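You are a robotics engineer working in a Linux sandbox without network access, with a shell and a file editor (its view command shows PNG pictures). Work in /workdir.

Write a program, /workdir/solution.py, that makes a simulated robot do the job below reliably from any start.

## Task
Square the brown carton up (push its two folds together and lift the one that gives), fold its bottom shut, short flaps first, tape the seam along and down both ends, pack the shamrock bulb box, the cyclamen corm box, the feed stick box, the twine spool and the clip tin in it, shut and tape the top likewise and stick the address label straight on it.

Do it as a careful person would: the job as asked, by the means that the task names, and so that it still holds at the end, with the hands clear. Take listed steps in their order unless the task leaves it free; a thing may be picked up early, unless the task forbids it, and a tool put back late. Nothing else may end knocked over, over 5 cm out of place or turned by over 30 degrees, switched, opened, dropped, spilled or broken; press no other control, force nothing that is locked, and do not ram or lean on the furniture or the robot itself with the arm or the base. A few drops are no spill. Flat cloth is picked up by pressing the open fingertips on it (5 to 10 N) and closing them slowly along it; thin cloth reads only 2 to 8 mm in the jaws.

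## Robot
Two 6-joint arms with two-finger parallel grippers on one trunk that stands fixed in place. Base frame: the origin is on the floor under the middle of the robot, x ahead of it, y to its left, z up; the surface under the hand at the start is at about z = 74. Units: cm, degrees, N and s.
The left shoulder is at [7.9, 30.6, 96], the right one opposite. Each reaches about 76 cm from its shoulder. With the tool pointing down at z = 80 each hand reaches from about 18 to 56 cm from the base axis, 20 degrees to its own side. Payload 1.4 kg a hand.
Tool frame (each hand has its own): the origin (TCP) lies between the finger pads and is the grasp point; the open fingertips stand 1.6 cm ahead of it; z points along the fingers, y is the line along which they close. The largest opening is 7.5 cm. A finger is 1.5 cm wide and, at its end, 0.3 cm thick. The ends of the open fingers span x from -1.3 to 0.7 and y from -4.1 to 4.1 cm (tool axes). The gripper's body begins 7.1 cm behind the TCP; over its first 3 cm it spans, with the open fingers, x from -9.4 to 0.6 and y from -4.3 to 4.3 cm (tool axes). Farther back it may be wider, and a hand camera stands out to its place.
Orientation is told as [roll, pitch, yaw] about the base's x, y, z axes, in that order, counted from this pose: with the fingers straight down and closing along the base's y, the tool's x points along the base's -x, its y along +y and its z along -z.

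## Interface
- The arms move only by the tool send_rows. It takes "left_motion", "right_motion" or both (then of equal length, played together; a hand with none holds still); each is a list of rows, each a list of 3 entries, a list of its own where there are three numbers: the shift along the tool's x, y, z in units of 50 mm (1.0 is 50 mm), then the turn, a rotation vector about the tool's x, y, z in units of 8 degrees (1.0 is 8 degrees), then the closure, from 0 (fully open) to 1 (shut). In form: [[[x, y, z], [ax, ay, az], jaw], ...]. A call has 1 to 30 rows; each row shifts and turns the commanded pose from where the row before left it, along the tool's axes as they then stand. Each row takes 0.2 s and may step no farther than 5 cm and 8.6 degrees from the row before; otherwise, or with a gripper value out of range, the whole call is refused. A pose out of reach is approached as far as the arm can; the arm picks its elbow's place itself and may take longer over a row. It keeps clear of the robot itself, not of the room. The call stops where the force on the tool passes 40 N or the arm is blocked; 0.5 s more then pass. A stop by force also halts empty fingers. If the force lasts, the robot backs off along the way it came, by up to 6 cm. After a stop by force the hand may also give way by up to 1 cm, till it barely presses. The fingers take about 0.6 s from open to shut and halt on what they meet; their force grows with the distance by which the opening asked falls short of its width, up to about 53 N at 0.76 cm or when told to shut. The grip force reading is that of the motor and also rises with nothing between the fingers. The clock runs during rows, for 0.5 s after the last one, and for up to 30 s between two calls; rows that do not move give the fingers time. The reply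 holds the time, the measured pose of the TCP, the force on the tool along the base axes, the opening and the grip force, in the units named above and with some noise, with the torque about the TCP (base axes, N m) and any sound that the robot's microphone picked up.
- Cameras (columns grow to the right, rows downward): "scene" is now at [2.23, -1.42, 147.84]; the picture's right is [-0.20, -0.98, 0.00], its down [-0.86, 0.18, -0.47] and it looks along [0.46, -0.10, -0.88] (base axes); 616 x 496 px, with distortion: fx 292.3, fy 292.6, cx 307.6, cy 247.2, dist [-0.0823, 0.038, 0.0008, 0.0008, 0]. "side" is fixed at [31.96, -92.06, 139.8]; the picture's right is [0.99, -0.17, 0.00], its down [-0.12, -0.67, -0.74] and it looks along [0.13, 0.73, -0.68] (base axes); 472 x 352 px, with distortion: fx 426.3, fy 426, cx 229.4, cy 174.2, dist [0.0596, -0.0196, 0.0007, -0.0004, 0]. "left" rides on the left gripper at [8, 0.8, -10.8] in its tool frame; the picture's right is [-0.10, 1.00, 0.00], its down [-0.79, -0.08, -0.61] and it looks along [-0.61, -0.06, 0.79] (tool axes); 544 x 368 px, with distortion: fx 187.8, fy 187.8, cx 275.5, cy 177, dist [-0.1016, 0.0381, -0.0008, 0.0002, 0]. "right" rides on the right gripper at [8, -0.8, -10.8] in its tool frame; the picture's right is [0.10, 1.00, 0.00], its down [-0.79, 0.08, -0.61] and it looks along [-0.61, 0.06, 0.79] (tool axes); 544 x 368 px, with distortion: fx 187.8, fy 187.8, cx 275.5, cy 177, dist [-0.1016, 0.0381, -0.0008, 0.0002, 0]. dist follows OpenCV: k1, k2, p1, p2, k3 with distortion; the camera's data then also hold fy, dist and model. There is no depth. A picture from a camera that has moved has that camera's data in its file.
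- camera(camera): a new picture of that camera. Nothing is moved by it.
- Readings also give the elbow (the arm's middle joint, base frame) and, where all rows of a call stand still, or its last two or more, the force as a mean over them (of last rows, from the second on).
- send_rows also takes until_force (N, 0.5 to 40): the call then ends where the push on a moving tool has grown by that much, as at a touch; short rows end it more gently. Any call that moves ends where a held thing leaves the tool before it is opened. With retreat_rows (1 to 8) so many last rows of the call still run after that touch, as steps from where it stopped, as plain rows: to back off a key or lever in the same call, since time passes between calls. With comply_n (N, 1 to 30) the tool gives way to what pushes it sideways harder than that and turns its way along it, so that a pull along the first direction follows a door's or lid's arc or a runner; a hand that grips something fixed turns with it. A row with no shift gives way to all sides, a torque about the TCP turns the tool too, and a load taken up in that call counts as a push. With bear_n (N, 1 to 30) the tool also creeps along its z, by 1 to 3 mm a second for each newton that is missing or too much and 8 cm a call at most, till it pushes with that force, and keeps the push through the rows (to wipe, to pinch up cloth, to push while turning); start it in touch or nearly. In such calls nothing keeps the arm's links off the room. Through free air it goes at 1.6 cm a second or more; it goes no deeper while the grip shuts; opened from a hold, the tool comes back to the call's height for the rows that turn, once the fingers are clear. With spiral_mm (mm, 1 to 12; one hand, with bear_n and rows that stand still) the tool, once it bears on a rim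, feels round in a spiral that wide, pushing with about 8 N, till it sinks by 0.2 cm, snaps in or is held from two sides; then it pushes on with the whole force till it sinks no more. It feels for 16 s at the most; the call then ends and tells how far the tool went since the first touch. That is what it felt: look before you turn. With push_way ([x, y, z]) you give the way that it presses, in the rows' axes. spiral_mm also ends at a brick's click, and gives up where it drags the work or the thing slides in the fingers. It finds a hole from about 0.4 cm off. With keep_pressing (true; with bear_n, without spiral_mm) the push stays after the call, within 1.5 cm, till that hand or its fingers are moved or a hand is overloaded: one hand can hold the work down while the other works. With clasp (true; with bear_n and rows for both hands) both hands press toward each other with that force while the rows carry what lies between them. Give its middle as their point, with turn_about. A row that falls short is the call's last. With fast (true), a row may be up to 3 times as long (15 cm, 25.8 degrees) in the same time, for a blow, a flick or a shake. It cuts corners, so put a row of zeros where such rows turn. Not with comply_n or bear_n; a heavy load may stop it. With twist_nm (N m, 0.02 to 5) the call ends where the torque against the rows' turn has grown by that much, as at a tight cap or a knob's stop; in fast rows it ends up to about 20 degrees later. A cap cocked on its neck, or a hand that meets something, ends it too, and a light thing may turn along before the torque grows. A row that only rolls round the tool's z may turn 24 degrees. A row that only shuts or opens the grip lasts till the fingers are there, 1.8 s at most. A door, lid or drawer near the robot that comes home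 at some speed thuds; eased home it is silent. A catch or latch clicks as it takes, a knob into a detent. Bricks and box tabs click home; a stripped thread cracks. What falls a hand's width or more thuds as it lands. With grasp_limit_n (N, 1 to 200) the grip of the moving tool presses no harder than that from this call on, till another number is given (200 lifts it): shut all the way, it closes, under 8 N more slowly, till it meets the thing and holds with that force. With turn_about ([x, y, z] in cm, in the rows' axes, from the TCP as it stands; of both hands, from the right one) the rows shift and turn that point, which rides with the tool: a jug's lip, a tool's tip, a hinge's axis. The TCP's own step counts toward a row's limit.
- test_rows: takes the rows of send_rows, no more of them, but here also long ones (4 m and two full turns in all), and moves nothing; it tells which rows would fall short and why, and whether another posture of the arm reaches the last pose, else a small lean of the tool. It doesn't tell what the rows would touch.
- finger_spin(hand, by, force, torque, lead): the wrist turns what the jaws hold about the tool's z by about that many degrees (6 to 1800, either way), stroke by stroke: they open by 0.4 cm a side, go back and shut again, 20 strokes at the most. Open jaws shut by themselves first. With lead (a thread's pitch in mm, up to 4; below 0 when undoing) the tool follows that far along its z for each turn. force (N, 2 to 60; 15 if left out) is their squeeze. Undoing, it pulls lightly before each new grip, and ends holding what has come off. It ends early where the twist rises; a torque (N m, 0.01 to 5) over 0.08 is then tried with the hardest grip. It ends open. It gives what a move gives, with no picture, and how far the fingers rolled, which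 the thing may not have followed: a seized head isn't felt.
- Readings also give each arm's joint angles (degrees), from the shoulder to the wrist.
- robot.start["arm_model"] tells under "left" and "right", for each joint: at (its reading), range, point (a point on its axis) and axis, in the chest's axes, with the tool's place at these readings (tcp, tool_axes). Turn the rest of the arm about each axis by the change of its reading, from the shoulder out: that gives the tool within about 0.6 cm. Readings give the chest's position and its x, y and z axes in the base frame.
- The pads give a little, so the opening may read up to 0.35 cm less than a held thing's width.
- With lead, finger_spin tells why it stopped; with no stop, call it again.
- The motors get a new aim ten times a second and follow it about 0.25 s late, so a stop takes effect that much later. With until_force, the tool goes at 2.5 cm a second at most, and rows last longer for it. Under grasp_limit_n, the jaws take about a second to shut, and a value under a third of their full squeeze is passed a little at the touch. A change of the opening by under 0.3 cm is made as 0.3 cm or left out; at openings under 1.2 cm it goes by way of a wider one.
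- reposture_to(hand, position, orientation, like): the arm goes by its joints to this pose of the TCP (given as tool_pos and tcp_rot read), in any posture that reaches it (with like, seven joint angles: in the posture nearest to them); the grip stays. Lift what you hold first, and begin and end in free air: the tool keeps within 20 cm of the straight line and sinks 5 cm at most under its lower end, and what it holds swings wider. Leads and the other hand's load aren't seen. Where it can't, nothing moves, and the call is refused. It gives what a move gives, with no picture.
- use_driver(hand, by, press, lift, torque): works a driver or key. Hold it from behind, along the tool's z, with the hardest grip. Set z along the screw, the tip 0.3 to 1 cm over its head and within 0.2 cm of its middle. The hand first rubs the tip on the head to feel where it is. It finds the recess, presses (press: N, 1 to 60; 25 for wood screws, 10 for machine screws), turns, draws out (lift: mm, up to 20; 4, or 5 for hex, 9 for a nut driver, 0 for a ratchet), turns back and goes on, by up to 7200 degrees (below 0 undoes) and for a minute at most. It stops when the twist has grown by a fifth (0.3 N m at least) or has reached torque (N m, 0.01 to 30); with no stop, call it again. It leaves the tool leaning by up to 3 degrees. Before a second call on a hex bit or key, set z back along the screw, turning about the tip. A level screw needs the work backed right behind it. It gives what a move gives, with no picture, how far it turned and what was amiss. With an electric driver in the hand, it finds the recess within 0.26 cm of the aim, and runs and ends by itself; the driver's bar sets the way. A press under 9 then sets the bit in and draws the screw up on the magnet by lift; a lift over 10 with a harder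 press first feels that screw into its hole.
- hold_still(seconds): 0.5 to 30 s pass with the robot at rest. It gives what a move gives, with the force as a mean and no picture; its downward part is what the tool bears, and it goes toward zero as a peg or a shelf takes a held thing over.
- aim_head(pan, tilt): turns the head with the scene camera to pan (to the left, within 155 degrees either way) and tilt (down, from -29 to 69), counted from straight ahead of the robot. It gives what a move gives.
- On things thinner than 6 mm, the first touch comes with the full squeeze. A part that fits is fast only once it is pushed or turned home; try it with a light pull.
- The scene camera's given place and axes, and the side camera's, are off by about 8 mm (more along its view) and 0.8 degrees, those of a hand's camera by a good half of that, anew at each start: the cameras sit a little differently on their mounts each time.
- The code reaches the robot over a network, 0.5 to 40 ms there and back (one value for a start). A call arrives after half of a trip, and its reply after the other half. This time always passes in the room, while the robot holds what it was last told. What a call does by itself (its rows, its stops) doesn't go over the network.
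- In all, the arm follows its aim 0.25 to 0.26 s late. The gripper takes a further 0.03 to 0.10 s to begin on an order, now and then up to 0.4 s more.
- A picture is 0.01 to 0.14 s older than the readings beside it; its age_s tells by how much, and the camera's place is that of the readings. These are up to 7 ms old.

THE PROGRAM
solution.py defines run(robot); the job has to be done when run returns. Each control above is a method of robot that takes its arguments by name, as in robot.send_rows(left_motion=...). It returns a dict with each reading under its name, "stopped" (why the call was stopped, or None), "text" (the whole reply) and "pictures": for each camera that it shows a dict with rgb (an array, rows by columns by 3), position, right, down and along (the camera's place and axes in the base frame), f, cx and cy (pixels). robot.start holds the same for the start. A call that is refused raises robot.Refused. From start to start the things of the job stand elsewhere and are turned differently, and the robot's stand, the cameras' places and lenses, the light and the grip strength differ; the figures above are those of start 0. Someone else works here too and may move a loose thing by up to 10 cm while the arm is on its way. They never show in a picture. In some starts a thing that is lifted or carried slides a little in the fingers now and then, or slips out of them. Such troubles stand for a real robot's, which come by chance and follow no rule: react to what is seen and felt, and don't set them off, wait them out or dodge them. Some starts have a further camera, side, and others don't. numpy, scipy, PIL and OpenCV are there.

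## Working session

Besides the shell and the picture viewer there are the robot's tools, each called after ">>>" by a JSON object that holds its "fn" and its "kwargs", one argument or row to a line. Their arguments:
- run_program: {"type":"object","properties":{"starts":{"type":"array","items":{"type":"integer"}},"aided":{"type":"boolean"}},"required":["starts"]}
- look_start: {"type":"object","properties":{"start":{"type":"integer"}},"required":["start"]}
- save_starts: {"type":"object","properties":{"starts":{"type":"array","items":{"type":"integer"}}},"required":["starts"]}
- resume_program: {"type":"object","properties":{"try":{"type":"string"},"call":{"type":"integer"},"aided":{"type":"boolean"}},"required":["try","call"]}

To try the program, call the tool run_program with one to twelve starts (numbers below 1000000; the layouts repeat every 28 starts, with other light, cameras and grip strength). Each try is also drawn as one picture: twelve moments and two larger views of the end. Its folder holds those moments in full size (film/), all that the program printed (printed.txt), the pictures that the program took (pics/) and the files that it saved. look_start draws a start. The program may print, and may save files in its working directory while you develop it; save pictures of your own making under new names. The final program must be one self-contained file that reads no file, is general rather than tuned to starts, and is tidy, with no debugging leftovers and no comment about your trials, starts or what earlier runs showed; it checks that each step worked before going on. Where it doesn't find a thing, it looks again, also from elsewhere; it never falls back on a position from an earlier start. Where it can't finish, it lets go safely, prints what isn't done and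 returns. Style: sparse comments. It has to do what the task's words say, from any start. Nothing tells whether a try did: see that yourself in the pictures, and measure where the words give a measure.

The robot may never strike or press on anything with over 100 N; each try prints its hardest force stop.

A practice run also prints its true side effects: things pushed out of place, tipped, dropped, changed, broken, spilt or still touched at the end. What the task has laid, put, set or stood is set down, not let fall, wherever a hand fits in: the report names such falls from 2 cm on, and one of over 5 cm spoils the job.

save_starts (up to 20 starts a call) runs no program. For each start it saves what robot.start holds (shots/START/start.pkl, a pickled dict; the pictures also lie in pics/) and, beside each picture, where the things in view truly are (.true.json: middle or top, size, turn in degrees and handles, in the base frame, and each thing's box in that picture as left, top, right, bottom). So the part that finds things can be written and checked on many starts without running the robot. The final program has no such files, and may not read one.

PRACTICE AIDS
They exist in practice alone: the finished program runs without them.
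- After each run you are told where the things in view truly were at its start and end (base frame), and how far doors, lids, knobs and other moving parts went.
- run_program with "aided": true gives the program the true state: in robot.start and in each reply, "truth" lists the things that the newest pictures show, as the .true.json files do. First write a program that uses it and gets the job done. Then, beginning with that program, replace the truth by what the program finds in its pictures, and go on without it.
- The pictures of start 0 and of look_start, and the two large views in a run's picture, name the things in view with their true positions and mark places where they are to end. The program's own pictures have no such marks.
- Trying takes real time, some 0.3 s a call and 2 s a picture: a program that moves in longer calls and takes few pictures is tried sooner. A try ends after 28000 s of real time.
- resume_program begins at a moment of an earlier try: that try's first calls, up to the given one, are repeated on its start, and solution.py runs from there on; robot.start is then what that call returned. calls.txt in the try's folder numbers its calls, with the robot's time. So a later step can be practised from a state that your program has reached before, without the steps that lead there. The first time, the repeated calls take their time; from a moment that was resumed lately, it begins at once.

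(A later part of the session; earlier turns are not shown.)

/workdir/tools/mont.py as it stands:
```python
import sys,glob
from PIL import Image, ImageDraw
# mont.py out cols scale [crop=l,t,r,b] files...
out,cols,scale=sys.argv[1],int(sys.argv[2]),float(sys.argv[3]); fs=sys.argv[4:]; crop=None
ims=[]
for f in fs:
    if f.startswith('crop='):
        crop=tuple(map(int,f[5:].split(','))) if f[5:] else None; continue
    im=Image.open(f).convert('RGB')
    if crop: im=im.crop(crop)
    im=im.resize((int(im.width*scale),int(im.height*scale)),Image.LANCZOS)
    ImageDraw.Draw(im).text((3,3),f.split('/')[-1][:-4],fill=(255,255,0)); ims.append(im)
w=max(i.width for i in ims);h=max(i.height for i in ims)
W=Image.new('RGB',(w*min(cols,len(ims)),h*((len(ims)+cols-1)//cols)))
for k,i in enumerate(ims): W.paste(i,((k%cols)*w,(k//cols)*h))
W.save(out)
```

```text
truly, at the start (base frame, cm): brown carton middle [35.5, -26.9, 74.2], turned -71.0 degrees; shamrock bulb box middle [31.5, 3.8, 76.0], turned 163.0 degrees; brown carton inside top [31.2, -28.4, 82.8], turned -71.0 degrees; cyclamen corm box middle [41.5, -6.5, 76.0], turned -94.0 degrees; feed stick box middle [43.1, 2.5, 75.2], turned 167.0 degrees; twine spool middle [41.1, 12.5, 75.9], turned -65.0 degrees; clip tin middle [63.1, 8.6, 75.5], turned 84.0 degrees; address label middle [57.8, -2.8, 81.5], turned -85.0 degrees; brown carton left bottom flap middle [25.8, -26.5, 74.9], turned to 0.0 degrees (shut 90.0, open 0.0); brown carton left wall middle [34.3, -23.6, 74.9], turned to 2.0 degrees (shut 90.0, open 0.0); brown carton front bottom flap middle [26.6, -30.0, 74.2], turned to 0.0 degrees (shut 90.0, open 0.0); brown carton left top flap middle [42.8, -20.7, 74.9], turned to 0.0 degrees (shut 90.0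, open 0.0); spider plantlet middle [44.9, 53.3, 79.8], turned 90.0 degrees; brown carton front top flap middle [44.3, -23.9, 74.2], turned to 0.0 degrees (shut 90.0, open 0.0); brown carton back bottom flap middle [32.1, -46.1, 75.2], turned to 0.0 degrees (shut 90.0, open 0.0); brown carton back wall middle [41.0, -43.0, 75.2], turned to 178.0 degrees (shut 90.0, open 0.0)
truly, at the end (base frame, cm): brown carton middle [49.9, -19.8, 79.2], turned -51.0 degrees; shamrock bulb box middle [49.7, -27.8, 76.7], turned 130.0 degrees; brown carton inside top [43.2, -25.2, 74.8], turned -51.0 degrees; cyclamen corm box middle [45.5, -32.1, 76.7], turned 130.0 degrees; feed stick box middle [42.8, -18.0, 75.9], turned -54.0 degrees; twine spool middle [37.2, -21.4, 76.6], turned 63.0 degrees; clip tin middle [41.1, -25.7, 75.8], turned 92.0 degrees; address label middle [39.5, -26.7, 84.5], turned -140.0 degrees; spider plantlet middle [44.9, 53.3, 79.8], turned 90.0 degrees; brown carton back wall middle [36.5, -30.7, 79.2], turned to 90.2 degrees (shut 90.0, open 0.0); brown carton back top flap middle [39.8, -28.0, 84.3], turned to 90.1 degrees (shut 90.0, open 0.0); spider plantlet middle [51.9, 53.3, 79.8], turned 90.0 degrees; blue vial middle [46.5, 64.0, 78.1], turned 90.0 degrees; brown carton right top flap middle [48.1, -31.4, 83.9], turned to 89.9 degrees (shut 90.0, open 0.0); blue vial middle [52.5, 64.0, 78.1], turned 90.0 degrees; cuttings block middle [55.5, 53.5, 76.1], turned -90.0 degrees
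truly, parts that move: brown carton left bottom flap turns from 90 (shut) to 0 (open) degrees: 0 at the start, 0 to 130.5 on the way, 89.7 at the end; brown carton left wall turns from 90 (shut) to 0 (open) degrees: 2 at the start, 2 to 135 on the way, 89.8 at the end; brown carton front bottom flap turns from 90 (shut) to 0 (open) degrees: 0 at the start, -1 to 90.3 on the way, 90 at the end; brown carton left top flap turns from 90 (shut) to 0 (open) degrees: 0 at the start, 0 to 127.7 on the way, 89.9 at the end; brown carton front top flap turns from 90 (shut) to 0 (open) degrees: 0 at the start, 0 to 90.3 on the way, 90.2 at the end; brown carton back bottom flap turns from 90 (shut) to 0 (open) degrees: 0 at the start, -0.4 to 90.3 on the way, 90 at the end; brown carton back wall turns from 90 (shut) to 0 (open) degrees: 178 at the start, 45 to 178 on the way, 90.2 at the end; brown carton back top flap turns from 90 (shut) to 0 (open) degrees: 0 at the start, -1.7 to 90.3 on the way, 90.1 at the end
Trouble in shutting and taping the bottom: the tape gun has slipped from the right hand.
Trouble in packing: the shamrock bulb box has slipped from the left hand.
Trouble in shutting and taping the top: the tape gun has slipped from the right hand.
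The parcel is packed, taped and labelled.

start 287: the program ran to its end; ended at 1626 s after 625 calls; force stops 0; side effects: none; picture: runs/141_start287/film.png
truly, at the start (base frame, cm): shamrock bulb box middle [40.9, 22.1, 76.0], turned 21.0 degrees; brown carton inside top [50.0, -16.5, 82.8], turned -90.0 degrees; cyclamen corm box middle [51.5, 3.5, 76.0], turned -94.0 degrees; feed stick box middle [41.7, 5.8, 75.2], turned -128.0 degrees; twine spool middle [51.0, 23.6, 75.9], turned 97.0 degrees; clip tin middle [63.5, 24.3, 75.5], turned 61.0 degrees; address label middle [64.0, 4.0, 81.5], turned -90.0 degrees; brown carton left bottom flap middle [45.5, -13.0, 74.9], turned to 0.0 degrees (shut 90.0, open 0.0); brown carton front bottom flap middle [45.1, -16.5, 74.2], turned to 0.0 degrees (shut 90.0, open 0.0); brown carton left wall middle [54.5, -13.0, 74.9], turned to 2.0 degrees (shut 90.0, open 0.0); brown carton back bottom flap middle [45.1, -33.5, 75.2], turned to 0.0 degrees (shut 90.0, open 0.0); brown carton right bottom flap middle [45.5, -37.0, 74.5], turned to -0.0 degrees (shut 90.0, open 0.0); brown carton back wall middle [54.5, -33.5, 75.2], turned to 178.0 degrees (shut 90.0, open 0.0); brown carton left top flap middle [63.5, -13.0, 74.9], turned to 0.0 degrees (shut 90.0, open 0.0); brown carton front top flap middle [63.9, -16.5, 74.2], turned to 0.0 degrees (shut 90.0, open 0.0); spider plantlet middle [54.9, 63.3, 79.8], turned 90.0 degrees
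truly, at the end (base frame, cm): shamrock bulb box middle [50.9, -19.1, 76.7], turned -43.0 degrees; brown carton inside top [44.0, -18.4, 74.8], turned -43.0 degrees; cyclamen corm box middle [47.1, -24.6, 76.7], turned 138.0 degrees; feed stick box middle [42.3, -11.2, 75.9], turned 140.0 degrees; twine spool middle [42.3, -19.1, 76.2], turned -125.0 degrees; clip tin middle [37.9, -15.6, 76.2], turned 118.0 degrees; address label middle [41.1, -21.0, 84.5], turned -133.0 degrees; brown carton back wall middle [38.2, -24.8, 79.2], turned to 90.2 degrees (shut 90.0, open 0.0); brown carton back top flap middle [41.1, -21.6, 84.3], turned to 90.2 degrees (shut 90.0, open 0.0); spider plantlet middle [54.9, 63.3, 79.8], turned 90.0 degrees; brown carton right top flap middle [49.8, -23.8, 83.9], turned to 90.0 degrees (shut 90.0, open 0.0); red tape gun middle [55.3, -59.6, 76.9], turned 9.0 degrees; brown carton right wall middle [53.0, -26.7, 79.2], turned to 89.8 degrees (shut 90.0, open 0.0); brown carton back bottom flap middle [41.1, -21.6, 74.2], turned to 90.0 degrees (shut 90.0, open 0.0)
truly, parts that move: brown carton left bottom flap turns from 90 (shut) to 0 (open) degrees: 0 at the start, 0 to 132 on the way, 89.7 at the end; brown carton front bottom flap turns from 90 (shut) to 0 (open) degrees: 0 at the start, -0.4 to 90.3 on the way, 90 at the end; brown carton left wall turns from 90 (shut) to 0 (open) degrees: 2 at the start, 2 to 114.8 on the way, 89.8 at the end; brown carton back bottom flap turns from 90 (shut) to 0 (open) degrees: 0 at the start, 0 to 90.3 on the way, 90 at the end; brown carton right bottom flap turns from 90 (shut) to 0 (open) degrees: -0 at the start, -0 to 131.5 on the way, 89.7 at the end; brown carton back wall turns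 from 90 (shut) to 0 (open) degrees: 178 at the start, 45 to 178 on the way, 90.2 at the end; brown carton left top flap turns from 90 (shut) to 0 (open) degrees: 0 at the start, 0 to 129 on the way, 90 at the end; brown carton front top flap turns from 90 (shut) to 0 (open) degrees: 0 at the start, 0 to 90.3 on the way, 90.2 at the end
Trouble in shutting and taping the bottom: the carton does not stand as it should.
Trouble in shutting and taping the bottom: the long flap was not gripped.
The parcel is packed, taped and labelled.

start 288: the program ran to its end; ended at 1555 s after 597 calls; force stops 0; side effects: none; picture: runs/141_start288/film.png
truly, at the start (base frame, cm): brown carton middle [48.2, -15.7, 74.2], turned -67.0 degrees; shamrock bulb box middle [43.4, 31.4, 76.0], turned -11.0 degrees; brown carton inside top [44.1, -17.4, 82.8], turned -67.0 degrees; cyclamen corm box middle [36.6, 17.3, 76.0], turned 165.0 degrees; feed stick box middle [36.3, 4.7, 75.2], turned 81.0 degrees; twine spool middle [50.9, 8.7, 75.9], turned 70.0 degrees; clip tin middle [54.4, 25.6, 75.5], turned -22.0 degrees; address label middle [60.2, 8.6, 81.5], turned -95.0 degrees; brown carton left bottom flap middle [38.6, -15.9, 74.9], turned to 0.0 degrees (shut 90.0, open 0.0); brown carton front bottom flap middle [39.6, -19.3, 74.2], turned to 0.0 degrees (shut 90.0, open 0.0); brown carton left wall middle [46.8, -12.4, 74.9], turned to 2.0 degrees (shut 90.0, open 0.0); brown carton left top flap middle [55.1, -8.9, 74.9], turned to 0.0 degrees (shut 90.0, open 0.0); brown carton back bottom flap middle [46.2, -35.0, 75.2], turned to 0.0 degrees (shut 90.0, open 0.0); brown carton front top flap middle [56.8, -12.0, 74.2], turned to 0.0 degrees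 (shut 90.0, open 0.0); brown carton back wall middle [54.8, -31.3, 75.2], turned to 178.0 degrees (shut 90.0, open 0.0); spider plantlet middle [49.8, 68.3, 79.8], turned 90.0 degrees
truly, at the end (base frame, cm): brown carton middle [48.7, -12.7, 79.2], turned -43.0 degrees; shamrock bulb box middle [49.7, -20.1, 76.7], turned -42.0 degrees; brown carton inside top [42.8, -19.1, 74.8], turned -43.0 degrees; cyclamen corm box middle [45.7, -25.0, 76.7], turned 138.0 degrees; feed stick box middle [41.1, -11.9, 75.9], turned -41.0 degrees; twine spool middle [36.4, -16.1, 76.6], turned -173.0 degrees; clip tin middle [41.1, -19.9, 75.8], turned 37.0 degrees; address label middle [40.4, -22.6, 84.5], turned -132.0 degrees; brown carton back wall middle [37.0, -25.5, 79.2], turned to 90.2 degrees (shut 90.0, open 0.0); brown carton back top flap middle [39.9, -22.3, 84.3], turned to 90.2 degrees (shut 90.0, open 0.0); red tape gun middle [51.5, -51.3, 76.9], turned -11.0 degrees; spider plantlet middle [49.8, 68.3, 79.8], turned 90.0 degrees; brown carton right top flap middle [48.6, -24.5, 83.9], turned to 90.0 degrees (shut 90.0, open 0.0); brown carton back bottom flap middle [39.9, -22.3, 74.2], turned to 90.0 degrees (shut 90.0, open 0.0); brown carton left top flap middle [37.1, -13.8, 83.9], turned to 90.0 degrees (shut 90.0, open 0.0); spider plantlet middle [56.8, 68.3, 79.8], turned 90.0 degrees
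truly, parts that move: brown carton left bottom flap turns from 90 (shut) to 0 (open) degrees: 0 at the start, 0 to 130.6 on the way, 89.7 at the end; brown carton front bottom flap turns from 90 (shut) to 0 (open) degrees: 0 at the start, -0.5 to 90.3 on the way, 90 at the end; brown carton left wall turns from 90 (shut) to 0 (open) degrees: 2 at the start, 2 to 135 on the way, 89.8 at the end; brown carton left top flap turns from 90 (shut) to 0 (open) degrees: 0 at the start, 0 to 127.8 on the way, 90 at the end; brown carton back bottom flap turns from 90 (shut) to 0 (open) degrees: 0 at the start, 0 to 90.3 on the way, 90 at the end; brown carton front top flap turns from 90 (shut) to 0 (open) degrees: 0 at the start, 0 to 90.3 on the way, 90.2 at the end; brown carton back wall turns from 90 (shut) to 0 (open) degrees: 178 at the start, 45 to 178 on the way, 90.2 at the end; brown carton back top flap turns from 90 (shut) to 0 (open) degrees: 0 at the start, -1.5 to 90.3 on the way, 90.2 at the end
Trouble in packing: the shamrock bulb box has slipped from the left hand.
Trouble in packing: the feed stick box has slipped from the left hand.
The parcel is packed, taped and labelled.

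start 289: the program ran to its end; ended at 1375 s after 537 calls; force stops 0; side effects: none; picture: runs/141_start289/film.png
truly, at the start (base frame, cm): brown carton middle [37.0, -19.0, 74.2], turned -73.0 degrees; shamrock bulb box middle [37.9, 1.1, 76.0], turned 152.0 degrees; brown carton inside top [32.7, -20.3, 82.8], turned -73.0 degrees; cyclamen corm box middle [30.2, 27.9, 76.0], turned -170.0 degrees; feed stick box middle [41.3, 13.0, 75.2], turned 34.0 degrees; twine spool middle [52.2, 25.0, 75.9], turned -69.0 degrees; clip tin middle [62.5, 21.8, 75.5], turned 86.0 degrees; address label middle [53.4, 9.4, 81.5], turned -98.0 degrees; brown carton left bottom flap middle [27.4, -18.2, 74.9], turned to 0.0 degrees (shut 90.0, open 0.0); brown carton left wall middle [36.0, -15.7, 74.9], turned to 2.0 degrees (shut 90.0, open 0.0); brown carton front bottom flap middle [28.0, -21.7, 74.2], turned to 0.0 degrees (shut 90.0, open 0.0); brown carton left top flap middle [44.6, -13.1, 74.9], turned to 0.0 degrees (shut 90.0, open 0.0); brown carton front top flap middle [46.0, -16.4, 74.2], turned to 0.0 degrees (shut 90.0, open 0.0); spider plantlet middle [44.9, 63.3, 79.8], turned 90.0 degrees; brown carton back bottom flap middle [32.8, -38.0, 75.2], turned to 0.0 degrees (shut 90.0, open 0.0); brown carton back wall middle [41.8, -35.3, 75.2], turned to 178.0 degrees (shut 90.0, open 0.0)
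truly, at the end (base frame, cm): brown carton middle [50.1, -12.0, 79.2], turned -48.0 degrees; shamrock bulb box middle [50.3, -19.6, 76.7], turned 132.0 degrees; brown carton inside top [43.6, -17.7, 74.8], turned -48.0 degrees; cyclamen corm box middle [46.0, -24.1, 76.7], turned 132.0 degrees; feed stick box middle [42.6, -10.7, 75.9], turned -48.0 degrees; twine spool middle [41.6, -18.1, 76.2], turned 43.0 degrees; clip tin middle [37.3, -14.1, 76.2], turned 99.0 degrees; address label middle [39.8, -19.4, 84.5], turned -137.0 degrees; spider plantlet middle [44.9, 63.3, 79.8], turned 90.0 degrees; red tape gun middle [49.9, -54.8, 76.9], turned 7.0 degrees; spider plantlet middle [51.9, 63.3, 79.8], turned 90.0 degrees; brown carton back wall middle [37.1, -23.5, 79.2], turned to 90.3 degrees (shut 90.0, open 0.0); brown carton back top flap middle [40.4, -20.7, 84.3], turned to 90.2 degrees (shut 90.0, open 0.0); brown carton right top flap middle [48.8, -23.6, 83.9], turned to 89.9 degrees (shut 90.0, open 0.0); blue vial middle [46.5, 74.0, 78.1], turned 90.0 degrees; cuttings block middle [55.5, 63.5, 76.1], turned -90.0 degrees
truly, parts that move: brown carton left bottom flap turns from 90 (shut) to 0 (open) degrees: 0 at the start, 0 to 129.6 on the way, 89.7 at the end; brown carton left wall turns from 90 (shut) to 0 (open) degrees: 2 at the start, 2 to 135 on the way, 89.7 at the end; brown carton front bottom flap turns from 90 (shut) to 0 (open) degrees: 0 at the start, -0.5 to 90.3 on the way, 90 at the end; brown carton left top flap turns from 90 (shut) to 0 (open) degrees: 0 at the start, 0 to 125.4 on the way, 89.9 at the end; brown carton front top flap turns from 90 (shut) to 0 (open) degrees: 0 at the start, 0 to 90.3 on the way, 90.2 at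 the end; brown carton back bottom flap turns from 90 (shut) to 0 (open) degrees: 0 at the start, 0 to 90.3 on the way, 90 at the end; brown carton back wall turns from 90 (shut) to 0 (open) degrees: 178 at the start, 45 to 178 on the way, 90.3 at the end; brown carton back top flap turns from 90 (shut) to 0 (open) degrees: 0 at the start, -1.3 to 90.3 on the way, 90.2 at the end
The parcel is packed, taped and labelled.

start 290: the program ran to its end; ended at 1402 s after 535 calls; force stops 0; side effects: none; picture: runs/141_start290/film.png
truly, at the start (base frame, cm): shamrock bulb box middle [28.7, -3.9, 76.0], turned -74.0 degrees; brown carton inside top [41.5, -21.9, 82.8], turned -115.0 degrees; cyclamen corm box middle [45.5, -0.8, 76.0], turned -97.0 degrees; feed stick box middle [45.0, 13.6, 75.2], turned -137.0 degrees; twine spool middle [31.5, 12.3, 75.9], turned 20.0 degrees; clip tin middle [36.5, -0.5, 75.5], turned -180.0 degrees; address label middle [54.1, -1.2, 81.5], turned -84.0 degrees; brown carton front bottom flap middle [37.0, -19.8, 74.2], turned to 0.0 degrees (shut 90.0, open 0.0); brown carton left bottom flap middle [38.8, -16.8, 74.9], turned to 0.0 degrees (shut 90.0, open 0.0); brown carton back bottom flap middle [29.9, -35.3, 75.2], turned to 0.0 degrees (shut 90.0, open 0.0); spider plantlet middle [44.9, 58.3, 79.8], turned 90.0 degrees; brown carton left wall middle [47.0, -20.6, 74.9], turned to 2.0 degrees (shut 90.0, open 0.0); brown carton right bottom flap middle [28.8, -38.6, 74.5], turned to -0.0 degrees (shut 90.0, open 0.0); brown carton back wall middle [38.5, -39.2, 75.2], turned to 178.0 degrees (shut 90.0, open 0.0); brown carton right wall middle [37.0, -42.4, 74.5], turned to 2.0 degrees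 (shut 90.0, open 0.0); spider plantlet middle [51.9, 58.3, 79.8], turned 90.0 degrees
truly, at the end (base frame, cm): brown carton middle [49.4, -19.3, 79.2], turned -51.0 degrees; shamrock bulb box middle [49.2, -27.6, 76.7], turned -49.0 degrees; brown carton inside top [42.7, -24.8, 74.8], turned -51.0 degrees; cyclamen corm box middle [44.7, -31.8, 76.7], turned 130.0 degrees; feed stick box middle [41.2, -17.6, 75.9], turned -46.0 degrees; twine spool middle [36.0, -21.0, 76.6], turned 90.0 degrees; clip tin middle [40.3, -25.7, 75.8], turned -49.0 degrees; address label middle [39.3, -26.1, 84.5], turned -138.0 degrees; spider plantlet middle [44.9, 58.3, 79.8], turned 90.0 degrees; brown carton back wall middle [36.0, -30.3, 79.2], turned to 90.2 degrees (shut 90.0, open 0.0); brown carton back top flap middle [39.3, -27.6, 84.3], turned to 90.2 degrees (shut 90.0, open 0.0); red tape gun middle [43.0, -66.9, 76.9], turned 22.0 degrees; spider plantlet middle [51.9, 58.3, 79.8], turned 90.0 degrees; brown carton right top flap middle [47.7, -30.9, 83.9], turned to 90.0 degrees (shut 90.0, open 0.0); blue vial middle [46.5, 69.0, 78.1], turned 90.0 degrees; brown carton right wall middle [50.4, -34.3, 79.2], turned to 89.8 degrees (shut 90.0, open 0.0)
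truly, parts that move: brown carton front bottom flap turns from 90 (shut) to 0 (open) degrees: 0 at the start, -0.4 to 90.3 on the way, 90 at the end; brown carton left bottom flap turns from 90 (shut) to 0 (open) degrees: 0 at the start, 0 to 128.9 on the way, 89.7 at the end; brown carton back bottom flap turns from 90 (shut) to 0 (open) degrees: 0 at the start, 0 to 90.3 on the way, 90 at the end; brown carton left wall turns from 90 (shut) to 0 (open) degrees: 2 at the start, 2 to 135 on the way, 89.8 at the end; brown carton right bottom flap turns from 90 (shut) to 0 (open) degrees: -0 at the start, -0 to 129.1 on the way, 89.7 at the end; brown carton back wall turns from 90 (shut) to 0 (open) degrees: 178 at the start, 45 to 178 on the way, 90.2 at the end; brown carton right wall turns from 90 (shut) to 0 (open) degrees: 2 at the start, 2 to 135 on the way, 89.8 at the end; brown carton left top flap turns from 90 (shut) to 0 (open) degrees: 0 at the start, 0 to 124.9 on the way, 90 at the end
The parcel is packed, taped and labelled.

start 291: the program ran to its end; ended at 1324 s after 570 calls; force stops 0; side effects: none; picture: runs/141_start291/film.png
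truly, at the start (base frame, cm): brown carton middle [46.9, -20.2, 74.2], turned -79.0 degrees; shamrock bulb box middle [37.0, -0.4, 76.0], turned 172.0 degrees; brown carton inside top [42.5, -21.1, 82.8], turned -79.0 degrees; cyclamen corm box middle [43.5, 8.4, 76.0], turned -118.0 degrees; feed stick box middle [47.8, 24.8, 75.2], turned 171.0 degrees; twine spool middle [36.7, 19.1, 75.9], turned 98.0 degrees; clip tin middle [59.3, 20.2, 75.5], turned -136.0 degrees; address label middle [53.1, 8.0, 81.5], turned -84.0 degrees; brown carton left bottom flap middle [37.4, -18.5, 74.9], turned to 0.0 degrees (shut 90.0, open 0.0); brown carton front bottom flap middle [37.7, -22.0, 74.2], turned to 0.0 degrees (shut 90.0, open 0.0); brown carton left wall middle [46.2, -16.8, 74.9], turned to 2.0 degrees (shut 90.0, open 0.0); spider plantlet middle [49.9, 63.3, 79.8], turned 90.0 degrees; brown carton left top flap middle [55.1, -15.1, 74.9], turned to 0.0 degrees (shut 90.0, open 0.0); brown carton back bottom flap middle [41.0, -38.7, 75.2], turned to 0.0 degrees (shut 90.0, open 0.0); brown carton front top flap middle [56.1, -18.4, 74.2], turned to 0.0 degrees (shut 90.0, open 0.0); spider plantlet middle [56.9, 63.3, 79.8], turned 90.0 degrees
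truly, at the end (base frame, cm): brown carton middle [49.5, -21.3, 79.2], turned -82.0 degrees; shamrock bulb box middle [35.1, 29.5, 76.0], turned 140.0 degrees; brown carton inside top [40.9, -22.5, 74.8], turned -82.0 degrees; cyclamen corm box middle [49.9, 31.6, 76.0], turned 0.0 degrees; feed stick box middle [47.8, 24.8, 75.2], turned 171.0 degrees; twine spool middle [36.7, 19.1, 75.9], turned 98.0 degrees; clip tin middle [59.3, 20.2, 75.5], turned -136.0 degrees; address label middle [53.1, 8.0, 81.5], turned -84.0 degrees; brown carton right top flap middle [42.6, -34.6, 88.2], turned to -0.0 degrees (shut 90.0, open 0.0); brown carton back top flap middle [32.4, -23.8, 88.6], turned to 0.7 degrees (shut 90.0, open 0.0); brown carton right wall middle [42.6, -34.6, 79.2], turned to 89.4 degrees (shut 90.0, open 0.0); brown carton back wall middle [32.3, -23.8, 79.2], turned to 90.6 degrees (shut 90.0, open 0.0); spider plantlet middle [49.9, 63.3, 79.8], turned 90.0 degrees; red tape gun middle [50.5, -56.2, 76.9], turned 11.0 degrees; brown carton right bottom flap middle [42.0, -30.4, 74.6], turned to 89.9 degrees (shut 90.0, open 0.0); brown carton front top flap middle [49.4, -21.3, 88.6], turned to 1.2 degrees (shut 90.0, open 0.0)
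truly, parts that move: brown carton left bottom flap turns from 90 (shut) to 0 (open) degrees: 0 at the start, 0 to 131 on the way, 89.9 at the end; brown carton front bottom flap turns from 90 (shut) to 0 (open) degrees: 0 at the start, -0.6 to 90.3 on the way, 90.1 at the end; brown carton left wall turns from 90 (shut) to 0 (open) degrees: 2 at the start, 2 to 135 on the way, 89.4 at the end; brown carton left top flap turns from 90 (shut) to 0 (open) degrees: 0 at the start, 0 to 0 on the way, -0 at the end; brown carton back bottom flap turns from 90 (shut) to 0 (open) degrees: 0 at the start, 0 to 90.3 on the way, 90.1 at the end; brown carton front top flap turns from 90 (shut) to 0 (open) degrees: 0 at the start, 0 to 2 on the way, 1.2 at the end; brown carton back wall turns from 90 (shut) to 0 (open) degrees: 178 at the start, 45 to 178 on the way, 90.6 at the end; brown carton back top flap turns from 90 (shut) to 0 (open) degrees: 0 at the start, -2.4 to 1 on the way, 0.7 at the end
Trouble in squaring the carton: the shamrock bulb box has slipped from the left hand.
Trouble in packing: the shamrock bulb box is not packed.
Trouble in packing: the shamrock bulb box is not packed.
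Trouble in packing: the shamrock bulb box is not packed.
Trouble in packing: the shamrock bulb box is not packed.
Trouble in packing: the shamrock bulb box is not packed.
Trouble in packing: the shamrock bulb box is not packed.
Trouble in packing: the shamrock bulb box is not packed.
Trouble in packing: the shamrock bulb box is not packed.
Not done: packing; folding the top flaps; shutting and taping the top; sticking the label on.

start 293: the program ran to its end; ended at 1620 s after 619 calls; force stops 0; side effects: none; picture: runs/141_start293/film.png
truly, at the start (base frame, cm): shamrock bulb box middle [43.9, -8.2, 76.0], turned -149.0 degrees; brown carton inside top [50.2, -27.6, 82.8], turned -100.0 degrees; cyclamen corm box middle [67.8, 10.3, 76.0], turned -106.0 degrees; feed stick box middle [56.5, 16.1, 75.2], turned -157.0 degrees; twine spool middle [38.8, 0.6, 75.9], turned 63.0 degrees; clip tin middle [47.2, 6.9, 75.5], turned 53.0 degrees; address label middle [59.0, -6.0, 81.5], turned -90.0 degrees; brown carton front bottom flap middle [45.4, -26.8, 74.2], turned to 0.0 degrees (shut 90.0, open 0.0); brown carton left bottom flap middle [46.4, -23.4, 74.9], turned to 0.0 degrees (shut 90.0, open 0.0); spider plantlet middle [49.9, 53.3, 79.8], turned 90.0 degrees; brown carton back bottom flap middle [42.4, -43.5, 75.2], turned to 0.0 degrees (shut 90.0, open 0.0); brown carton right bottom flap middle [42.2, -47.0, 74.5], turned to -0.0 degrees (shut 90.0, open 0.0); brown carton left wall middle [55.2, -24.9, 74.9], turned to 2.0 degrees (shut 90.0, open 0.0); spider plantlet middle [56.9, 53.3, 79.8], turned 90.0 degrees; brown carton back wall middle [51.6, -45.1, 75.2], turned to 178.0 degrees (shut 90.0, open 0.0);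 blue vial middle [51.5, 64.0, 78.1], turned 90.0 degrees
truly, at the end (base frame, cm): brown carton middle [48.3, -12.5, 79.2], turned -39.0 degrees; shamrock bulb box middle [50.2, -20.2, 76.7], turned 142.0 degrees; brown carton inside top [42.9, -19.3, 74.8], turned -39.0 degrees; cyclamen corm box middle [46.3, -25.3, 76.7], turned 143.0 degrees; feed stick box middle [39.6, -12.0, 75.9], turned -35.0 degrees; twine spool middle [35.2, -16.3, 76.6], turned -55.0 degrees; clip tin middle [40.7, -20.2, 76.0], turned 135.0 degrees; address label middle [40.2, -22.6, 84.5], turned -127.0 degrees; spider plantlet middle [49.9, 53.3, 79.8], turned 90.0 degrees; brown carton back wall middle [37.4, -26.0, 79.2], turned to 89.9 degrees (shut 90.0, open 0.0); brown carton back top flap middle [40.1, -22.6, 84.3], turned to 90.2 degrees (shut 90.0, open 0.0); spider plantlet middle [56.9, 53.3, 79.8], turned 90.0 degrees; blue vial middle [51.5, 64.0, 78.1], turned 90.0 degrees; brown carton right top flap middle [49.0, -24.1, 83.9], turned to 90.0 degrees (shut 90.0, open 0.0); blue vial middle [57.5, 64.0, 78.1], turned 90.0 degrees; red tape gun middle [51.7, -69.5, 76.9], turned 10.0 degrees
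truly, parts that move: brown carton front bottom flap turns from 90 (shut) to 0 (open) degrees: 0 at the start, -0.1 to 90.3 on the way, 90 at the end; brown carton left bottom flap turns from 90 (shut) to 0 (open) degrees: 0 at the start, 0 to 126.5 on the way, 89.7 at the end; brown carton back bottom flap turns from 90 (shut) to 0 (open) degrees: 0 at the start, 0 to 90.3 on the way, 90 at the end; brown carton right bottom flap turns from 90 (shut) to 0 (open) degrees: -0 at the start, -0 to 128.2 on the way, 89.7 at the end; brown carton left wall turns from 90 (shut) to 0 (open) degrees: 2 at the start, 2 to 113.8 on the way, 90.1 at the end; brown carton back wall turns from 90 (shut) to 0 (open) degrees: 178 at the start, 45 to 178 on the way, 89.9 at the end; brown carton right wall turns from 90 (shut) to 0 (open) degrees: 2 at the start, 2 to 135 on the way, 90.1 at the end; brown carton left top flap turns from 90 (shut) to 0 (open) degrees: 0 at the start, 0 to 127.8 on the way, 90 at the end
Trouble in shutting and taping the bottom: the tape gun has slipped from the right hand.
Trouble in packing: the shamrock bulb box has slipped from the right hand.
Trouble in packing: the shamrock bulb box has slipped from the right hand.
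The parcel is packed, taped and labelled.

start 294: the program ran to its end; ended at 1396 s after 538 calls; force stops 0; side effects: none; picture: runs/141_start294/film.png
truly, at the start (base frame, cm): brown carton middle [49.5, -6.5, 74.2], turned -90.0 degrees; shamrock bulb box middle [45.3, 34.2, 76.0], turned -69.0 degrees; brown carton inside top [45.0, -6.5, 82.8], turned -90.0 degrees; cyclamen corm box middle [38.9, 14.9, 76.0], turned 86.0 degrees; feed stick box middle [48.8, 15.8, 75.2], turned -148.0 degrees; twine spool middle [67.1, 26.5, 75.9], turned -1.0 degrees; clip tin middle [36.1, 30.4, 75.5], turned 97.0 degrees; address label middle [59.0, 14.0, 81.5], turned -90.0 degrees; brown carton left bottom flap middle [40.5, -3.0, 74.9], turned to 0.0 degrees (shut 90.0, open 0.0); brown carton front bottom flap middle [40.1, -6.5, 74.2], turned to 0.0 degrees (shut 90.0, open 0.0); brown carton left wall middle [49.5, -3.0, 74.9], turned to 2.0 degrees (shut 90.0, open 0.0); brown carton back bottom flap middle [40.1, -23.5, 75.2], turned to 0.0 degrees (shut 90.0, open 0.0); brown carton back wall middle [49.5, -23.5, 75.2], turned to 178.0 degrees (shut 90.0, open 0.0); spider plantlet middle [49.8, 73.3, 79.8], turned 90.0 degrees; brown carton left top flap middle [58.5, -3.0, 74.9], turned to 0.0 degrees (shut 90.0, open 0.0); brown carton front top flap middle [58.9, -6.5, 74.2], turned to 0.0 degrees (shut 90.0, open 0.0)
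truly, at the end (base frame, cm): brown carton middle [49.2, -12.0, 79.2], turned -43.0 degrees; shamrock bulb box middle [50.1, -20.0, 76.7], turned 141.0 degrees; brown carton inside top [43.3, -18.4, 74.8], turned -43.0 degrees; cyclamen corm box middle [46.4, -24.8, 76.7], turned -42.0 degrees; feed stick box middle [41.3, -10.7, 75.9], turned -43.0 degrees; twine spool middle [41.7, -19.1, 76.2], turned 36.0 degrees; clip tin middle [36.6, -14.9, 76.2], turned -105.0 degrees; address label middle [39.8, -20.8, 84.5], turned -133.0 degrees; brown carton back wall middle [37.3, -24.7, 79.2], turned to 90.2 degrees (shut 90.0, open 0.0); brown carton back top flap middle [40.3, -21.6, 84.3], turned to 90.2 degrees (shut 90.0, open 0.0); red tape gun middle [51.0, -49.7, 76.9], turned 10.0 degrees; brown carton right top flap middle [49.0, -23.8, 83.9], turned to 90.0 degrees (shut 90.0, open 0.0); spider plantlet middle [49.8, 73.3, 79.8], turned 90.0 degrees; brown carton right wall middle [52.1, -26.7, 79.2], turned to 89.8 degrees (shut 90.0, open 0.0); brown carton back bottom flap middle [40.3, -21.6, 74.2], turned to 90.0 degrees (shut 90.0, open 0.0)
truly, parts that move: brown carton left bottom flap turns from 90 (shut) to 0 (open) degrees: 0 at the start, 0 to 129.6 on the way, 89.7 at the end; brown carton front bottom flap turns from 90 (shut) to 0 (open) degrees: 0 at the start, -0.1 to 90.3 on the way, 90 at the end; brown carton left wall turns from 90 (shut) to 0 (open) degrees: 2 at the start, 2 to 135 on the way, 89.8 at the end; brown carton back bottom flap turns from 90 (shut) to 0 (open) degrees: 0 at the start, 0 to 90.3 on the way, 90 at the end; brown carton back wall turns from 90 (shut) to 0 (open) degrees: 178 at the start, 45 to 178 on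 the way, 90.2 at the end; brown carton left top flap turns from 90 (shut) to 0 (open) degrees: 0 at the start, 0 to 123.7 on the way, 90 at the end; brown carton front top flap turns from 90 (shut) to 0 (open) degrees: 0 at the start, 0 to 90.3 on the way, 90.2 at the end; brown carton back top flap turns from 90 (shut) to 0 (open) degrees: 0 at the start, -1.6 to 90.3 on the way, 90.2 at the end
The parcel is packed, taped and labelled.

start 295: the program ran to its end; ended at 1391 s after 529 calls; force stops 0; side effects: none; picture: runs/141_start295/film.png
truly, at the start (base frame, cm): shamrock bulb box middle [37.4, 8.5, 76.0], turned 97.0 degrees; brown carton inside top [48.2, -12.6, 82.8], turned -112.0 degrees; cyclamen corm box middle [58.7, 29.8, 76.0], turned -146.0 degrees; feed stick box middle [40.0, 29.7, 75.2], turned -144.0 degrees; twine spool middle [67.3, 21.8, 75.9], turned 0.0 degrees; clip tin middle [46.2, 15.7, 75.5], turned 58.0 degrees; address label middle [58.3, 9.4, 81.5], turned -90.0 degrees; brown carton back bottom flap middle [37.2, -26.5, 75.2], turned to 0.0 degrees (shut 90.0, open 0.0); brown carton front bottom flap middle [43.6, -10.7, 74.2], turned to 0.0 degrees (shut 90.0, open 0.0); brown carton left bottom flap middle [45.3, -7.6, 74.9], turned to 0.0 degrees (shut 90.0, open 0.0); brown carton right bottom flap middle [36.3, -29.9, 74.5], turned to -0.0 degrees (shut 90.0, open 0.0); brown carton back wall middle [45.9, -30.0, 75.2], turned to 178.0 degrees (shut 90.0, open 0.0); brown carton left wall middle [53.6, -11.0, 74.9], turned to 2.0 degrees (shut 90.0, open 0.0); spider plantlet middle [49.9, 68.3, 79.8], turned 90.0 degrees; brown carton back top flap middle [54.6, -33.5, 75.2], turned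 to 0.0 degrees (shut 90.0, open 0.0); brown carton front top flap middle [61.0, -17.8, 74.2], turned to 0.0 degrees (shut 90.0, open 0.0)
truly, at the end (base frame, cm): brown carton middle [49.3, -12.2, 79.2], turned -44.0 degrees; shamrock bulb box middle [50.0, -19.8, 76.7], turned -43.0 degrees; brown carton inside top [43.3, -18.4, 74.8], turned -44.0 degrees; cyclamen corm box middle [46.2, -24.9, 76.7], turned 138.0 degrees; feed stick box middle [41.8, -11.4, 75.9], turned -45.0 degrees; twine spool middle [41.6, -19.5, 76.2], turned 55.0 degrees; clip tin middle [37.0, -15.7, 76.2], turned 174.0 degrees; address label middle [40.1, -20.4, 84.5], turned -133.0 degrees; brown carton back wall middle [37.3, -24.7, 79.2], turned to 90.3 degrees (shut 90.0, open 0.0); brown carton back top flap middle [40.3, -21.6, 84.3], turned to 90.2 degrees (shut 90.0, open 0.0); spider plantlet middle [49.9, 68.3, 79.8], turned 90.0 degrees; red tape gun middle [52.1, -54.1, 76.9], turned 17.0 degrees; brown carton right top flap middle [48.9, -23.9, 83.9], turned to 89.9 degrees (shut 90.0, open 0.0); spider plantlet middle [56.9, 68.3, 79.8], turned 90.0 degrees; brown carton right wall middle [52.0, -26.9, 79.2], turned to 89.7 degrees (shut 90.0, open 0.0); brown carton back bottom flap middle [40.3, -21.6, 74.2], turned to 90.0 degrees (shut 90.0, open 0.0)
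truly, parts that move: brown carton back bottom flap turns from 90 (shut) to 0 (open) degrees: 0 at the start, 0 to 90.3 on the way, 90 at the end; brown carton front bottom flap turns from 90 (shut) to 0 (open) degrees: 0 at the start, -0.2 to 90.3 on the way, 90 at the end; brown carton left bottom flap turns from 90 (shut) to 0 (open) degrees: 0 at the start, 0 to 132.6 on the way, 89.7 at the end; brown carton right bottom flap turns from 90 (shut) to 0 (open) degrees: -0 at the start, -0 to 129.7 on the way, 89.7 at the end; brown carton back wall turns from 90 (shut) to 0 (open) degrees: 178 at the start, 45 to 178 on the way, 90.3 at the end; brown carton left wall turns from 90 (shut) to 0 (open) degrees: 2 at the start, 2 to 135 on the way, 89.7 at the end; brown carton back top flap turns from 90 (shut) to 0 (open) degrees: 0 at the start, -0.8 to 90.3 on the way, 90.2 at the end; brown carton front top flap turns from 90 (shut) to 0 (open) degrees: 0 at the start, 0 to 90.3 on the way, 90.2 at the end
The parcel is packed, taped and labelled.
```

```bash
cd /workdir; ls runs/141_start291/pics | grep png | tail -40 | tr '\n' ' '; echo; awk 'NR>500 && NR<545' runs/141_start291/calls.txt | tr '\n' ';'; python3 tools/mont.py v/a.png 3 1.05 crop=0,0,544,368 $(ls runs/141_start291/pics/*_left.png | tail -10 | head -6)
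```

```text
514_scene.png 517_left.png 519_left.png 521_left.png 523_left.png 525_left.png 527_left.png 529_left.png 531_left.png 533_left.png 535_left.png 538_scene.png 542_scene.png 543_scene.png 546_left.png 548_left.png 550_left.png 552_left.png 554_left.png 556_left.png 558_left.png 560_left.png 562_left.png 564_left.png 567_scene.png 571_scene.png 572_scene.png 575_left.png 577_left.png 579_left.png 581_left.png 583_left.png 585_left.png 587_left.png 589_left.png 591_left.png 593_left.png 596_scene.png 599_right.png 608_right.png 
501 1183.3 s send_rows;502 1185.2 s send_rows;503 1185.3 s camera;504 1187.4 s camera;505 1190.6 s send_rows;506 1195.8 s send_rows;507 1195.8 s camera;508 1199.3 s send_rows;509 1199.4 s camera;510 1203.4 s send_rows;511 1203.4 s camera;512 1207.2 s send_rows;513 1207.2 s camera;514 1211.3 s send_rows;515 1211.3 s camera;516 1215.5 s send_rows;517 1215.5 s camera;518 1219.8 s send_rows;519 1219.9 s camera;520 1223.8 s send_rows;521 1223.8 s camera;522 1228.0 s send_rows;523 1228.0 s camera;524 1232.2 s send_rows;525 1232.2 s camera;526 1233.1 s send_rows;527 1234.4 s send_rows;528 1234.5 s camera;529 1239.9 s send_rows;530 1242.1 s send_rows;531 1244.1 s send_rows;532 1244.1 s camera;533 1246.0 s camera;534 1249.4 s send_rows;535 1254.6 s send_rows;536 1254.7 s camera;537 1258.8 s send_rows;538 1258.8 s camera;539 1262.8 s send_rows;540 1262.9 s camera;541 1266.7 s send_rows;542 1266.7 s camera;543 1270.7 s send_rows;544 1270.7 s camera;
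```

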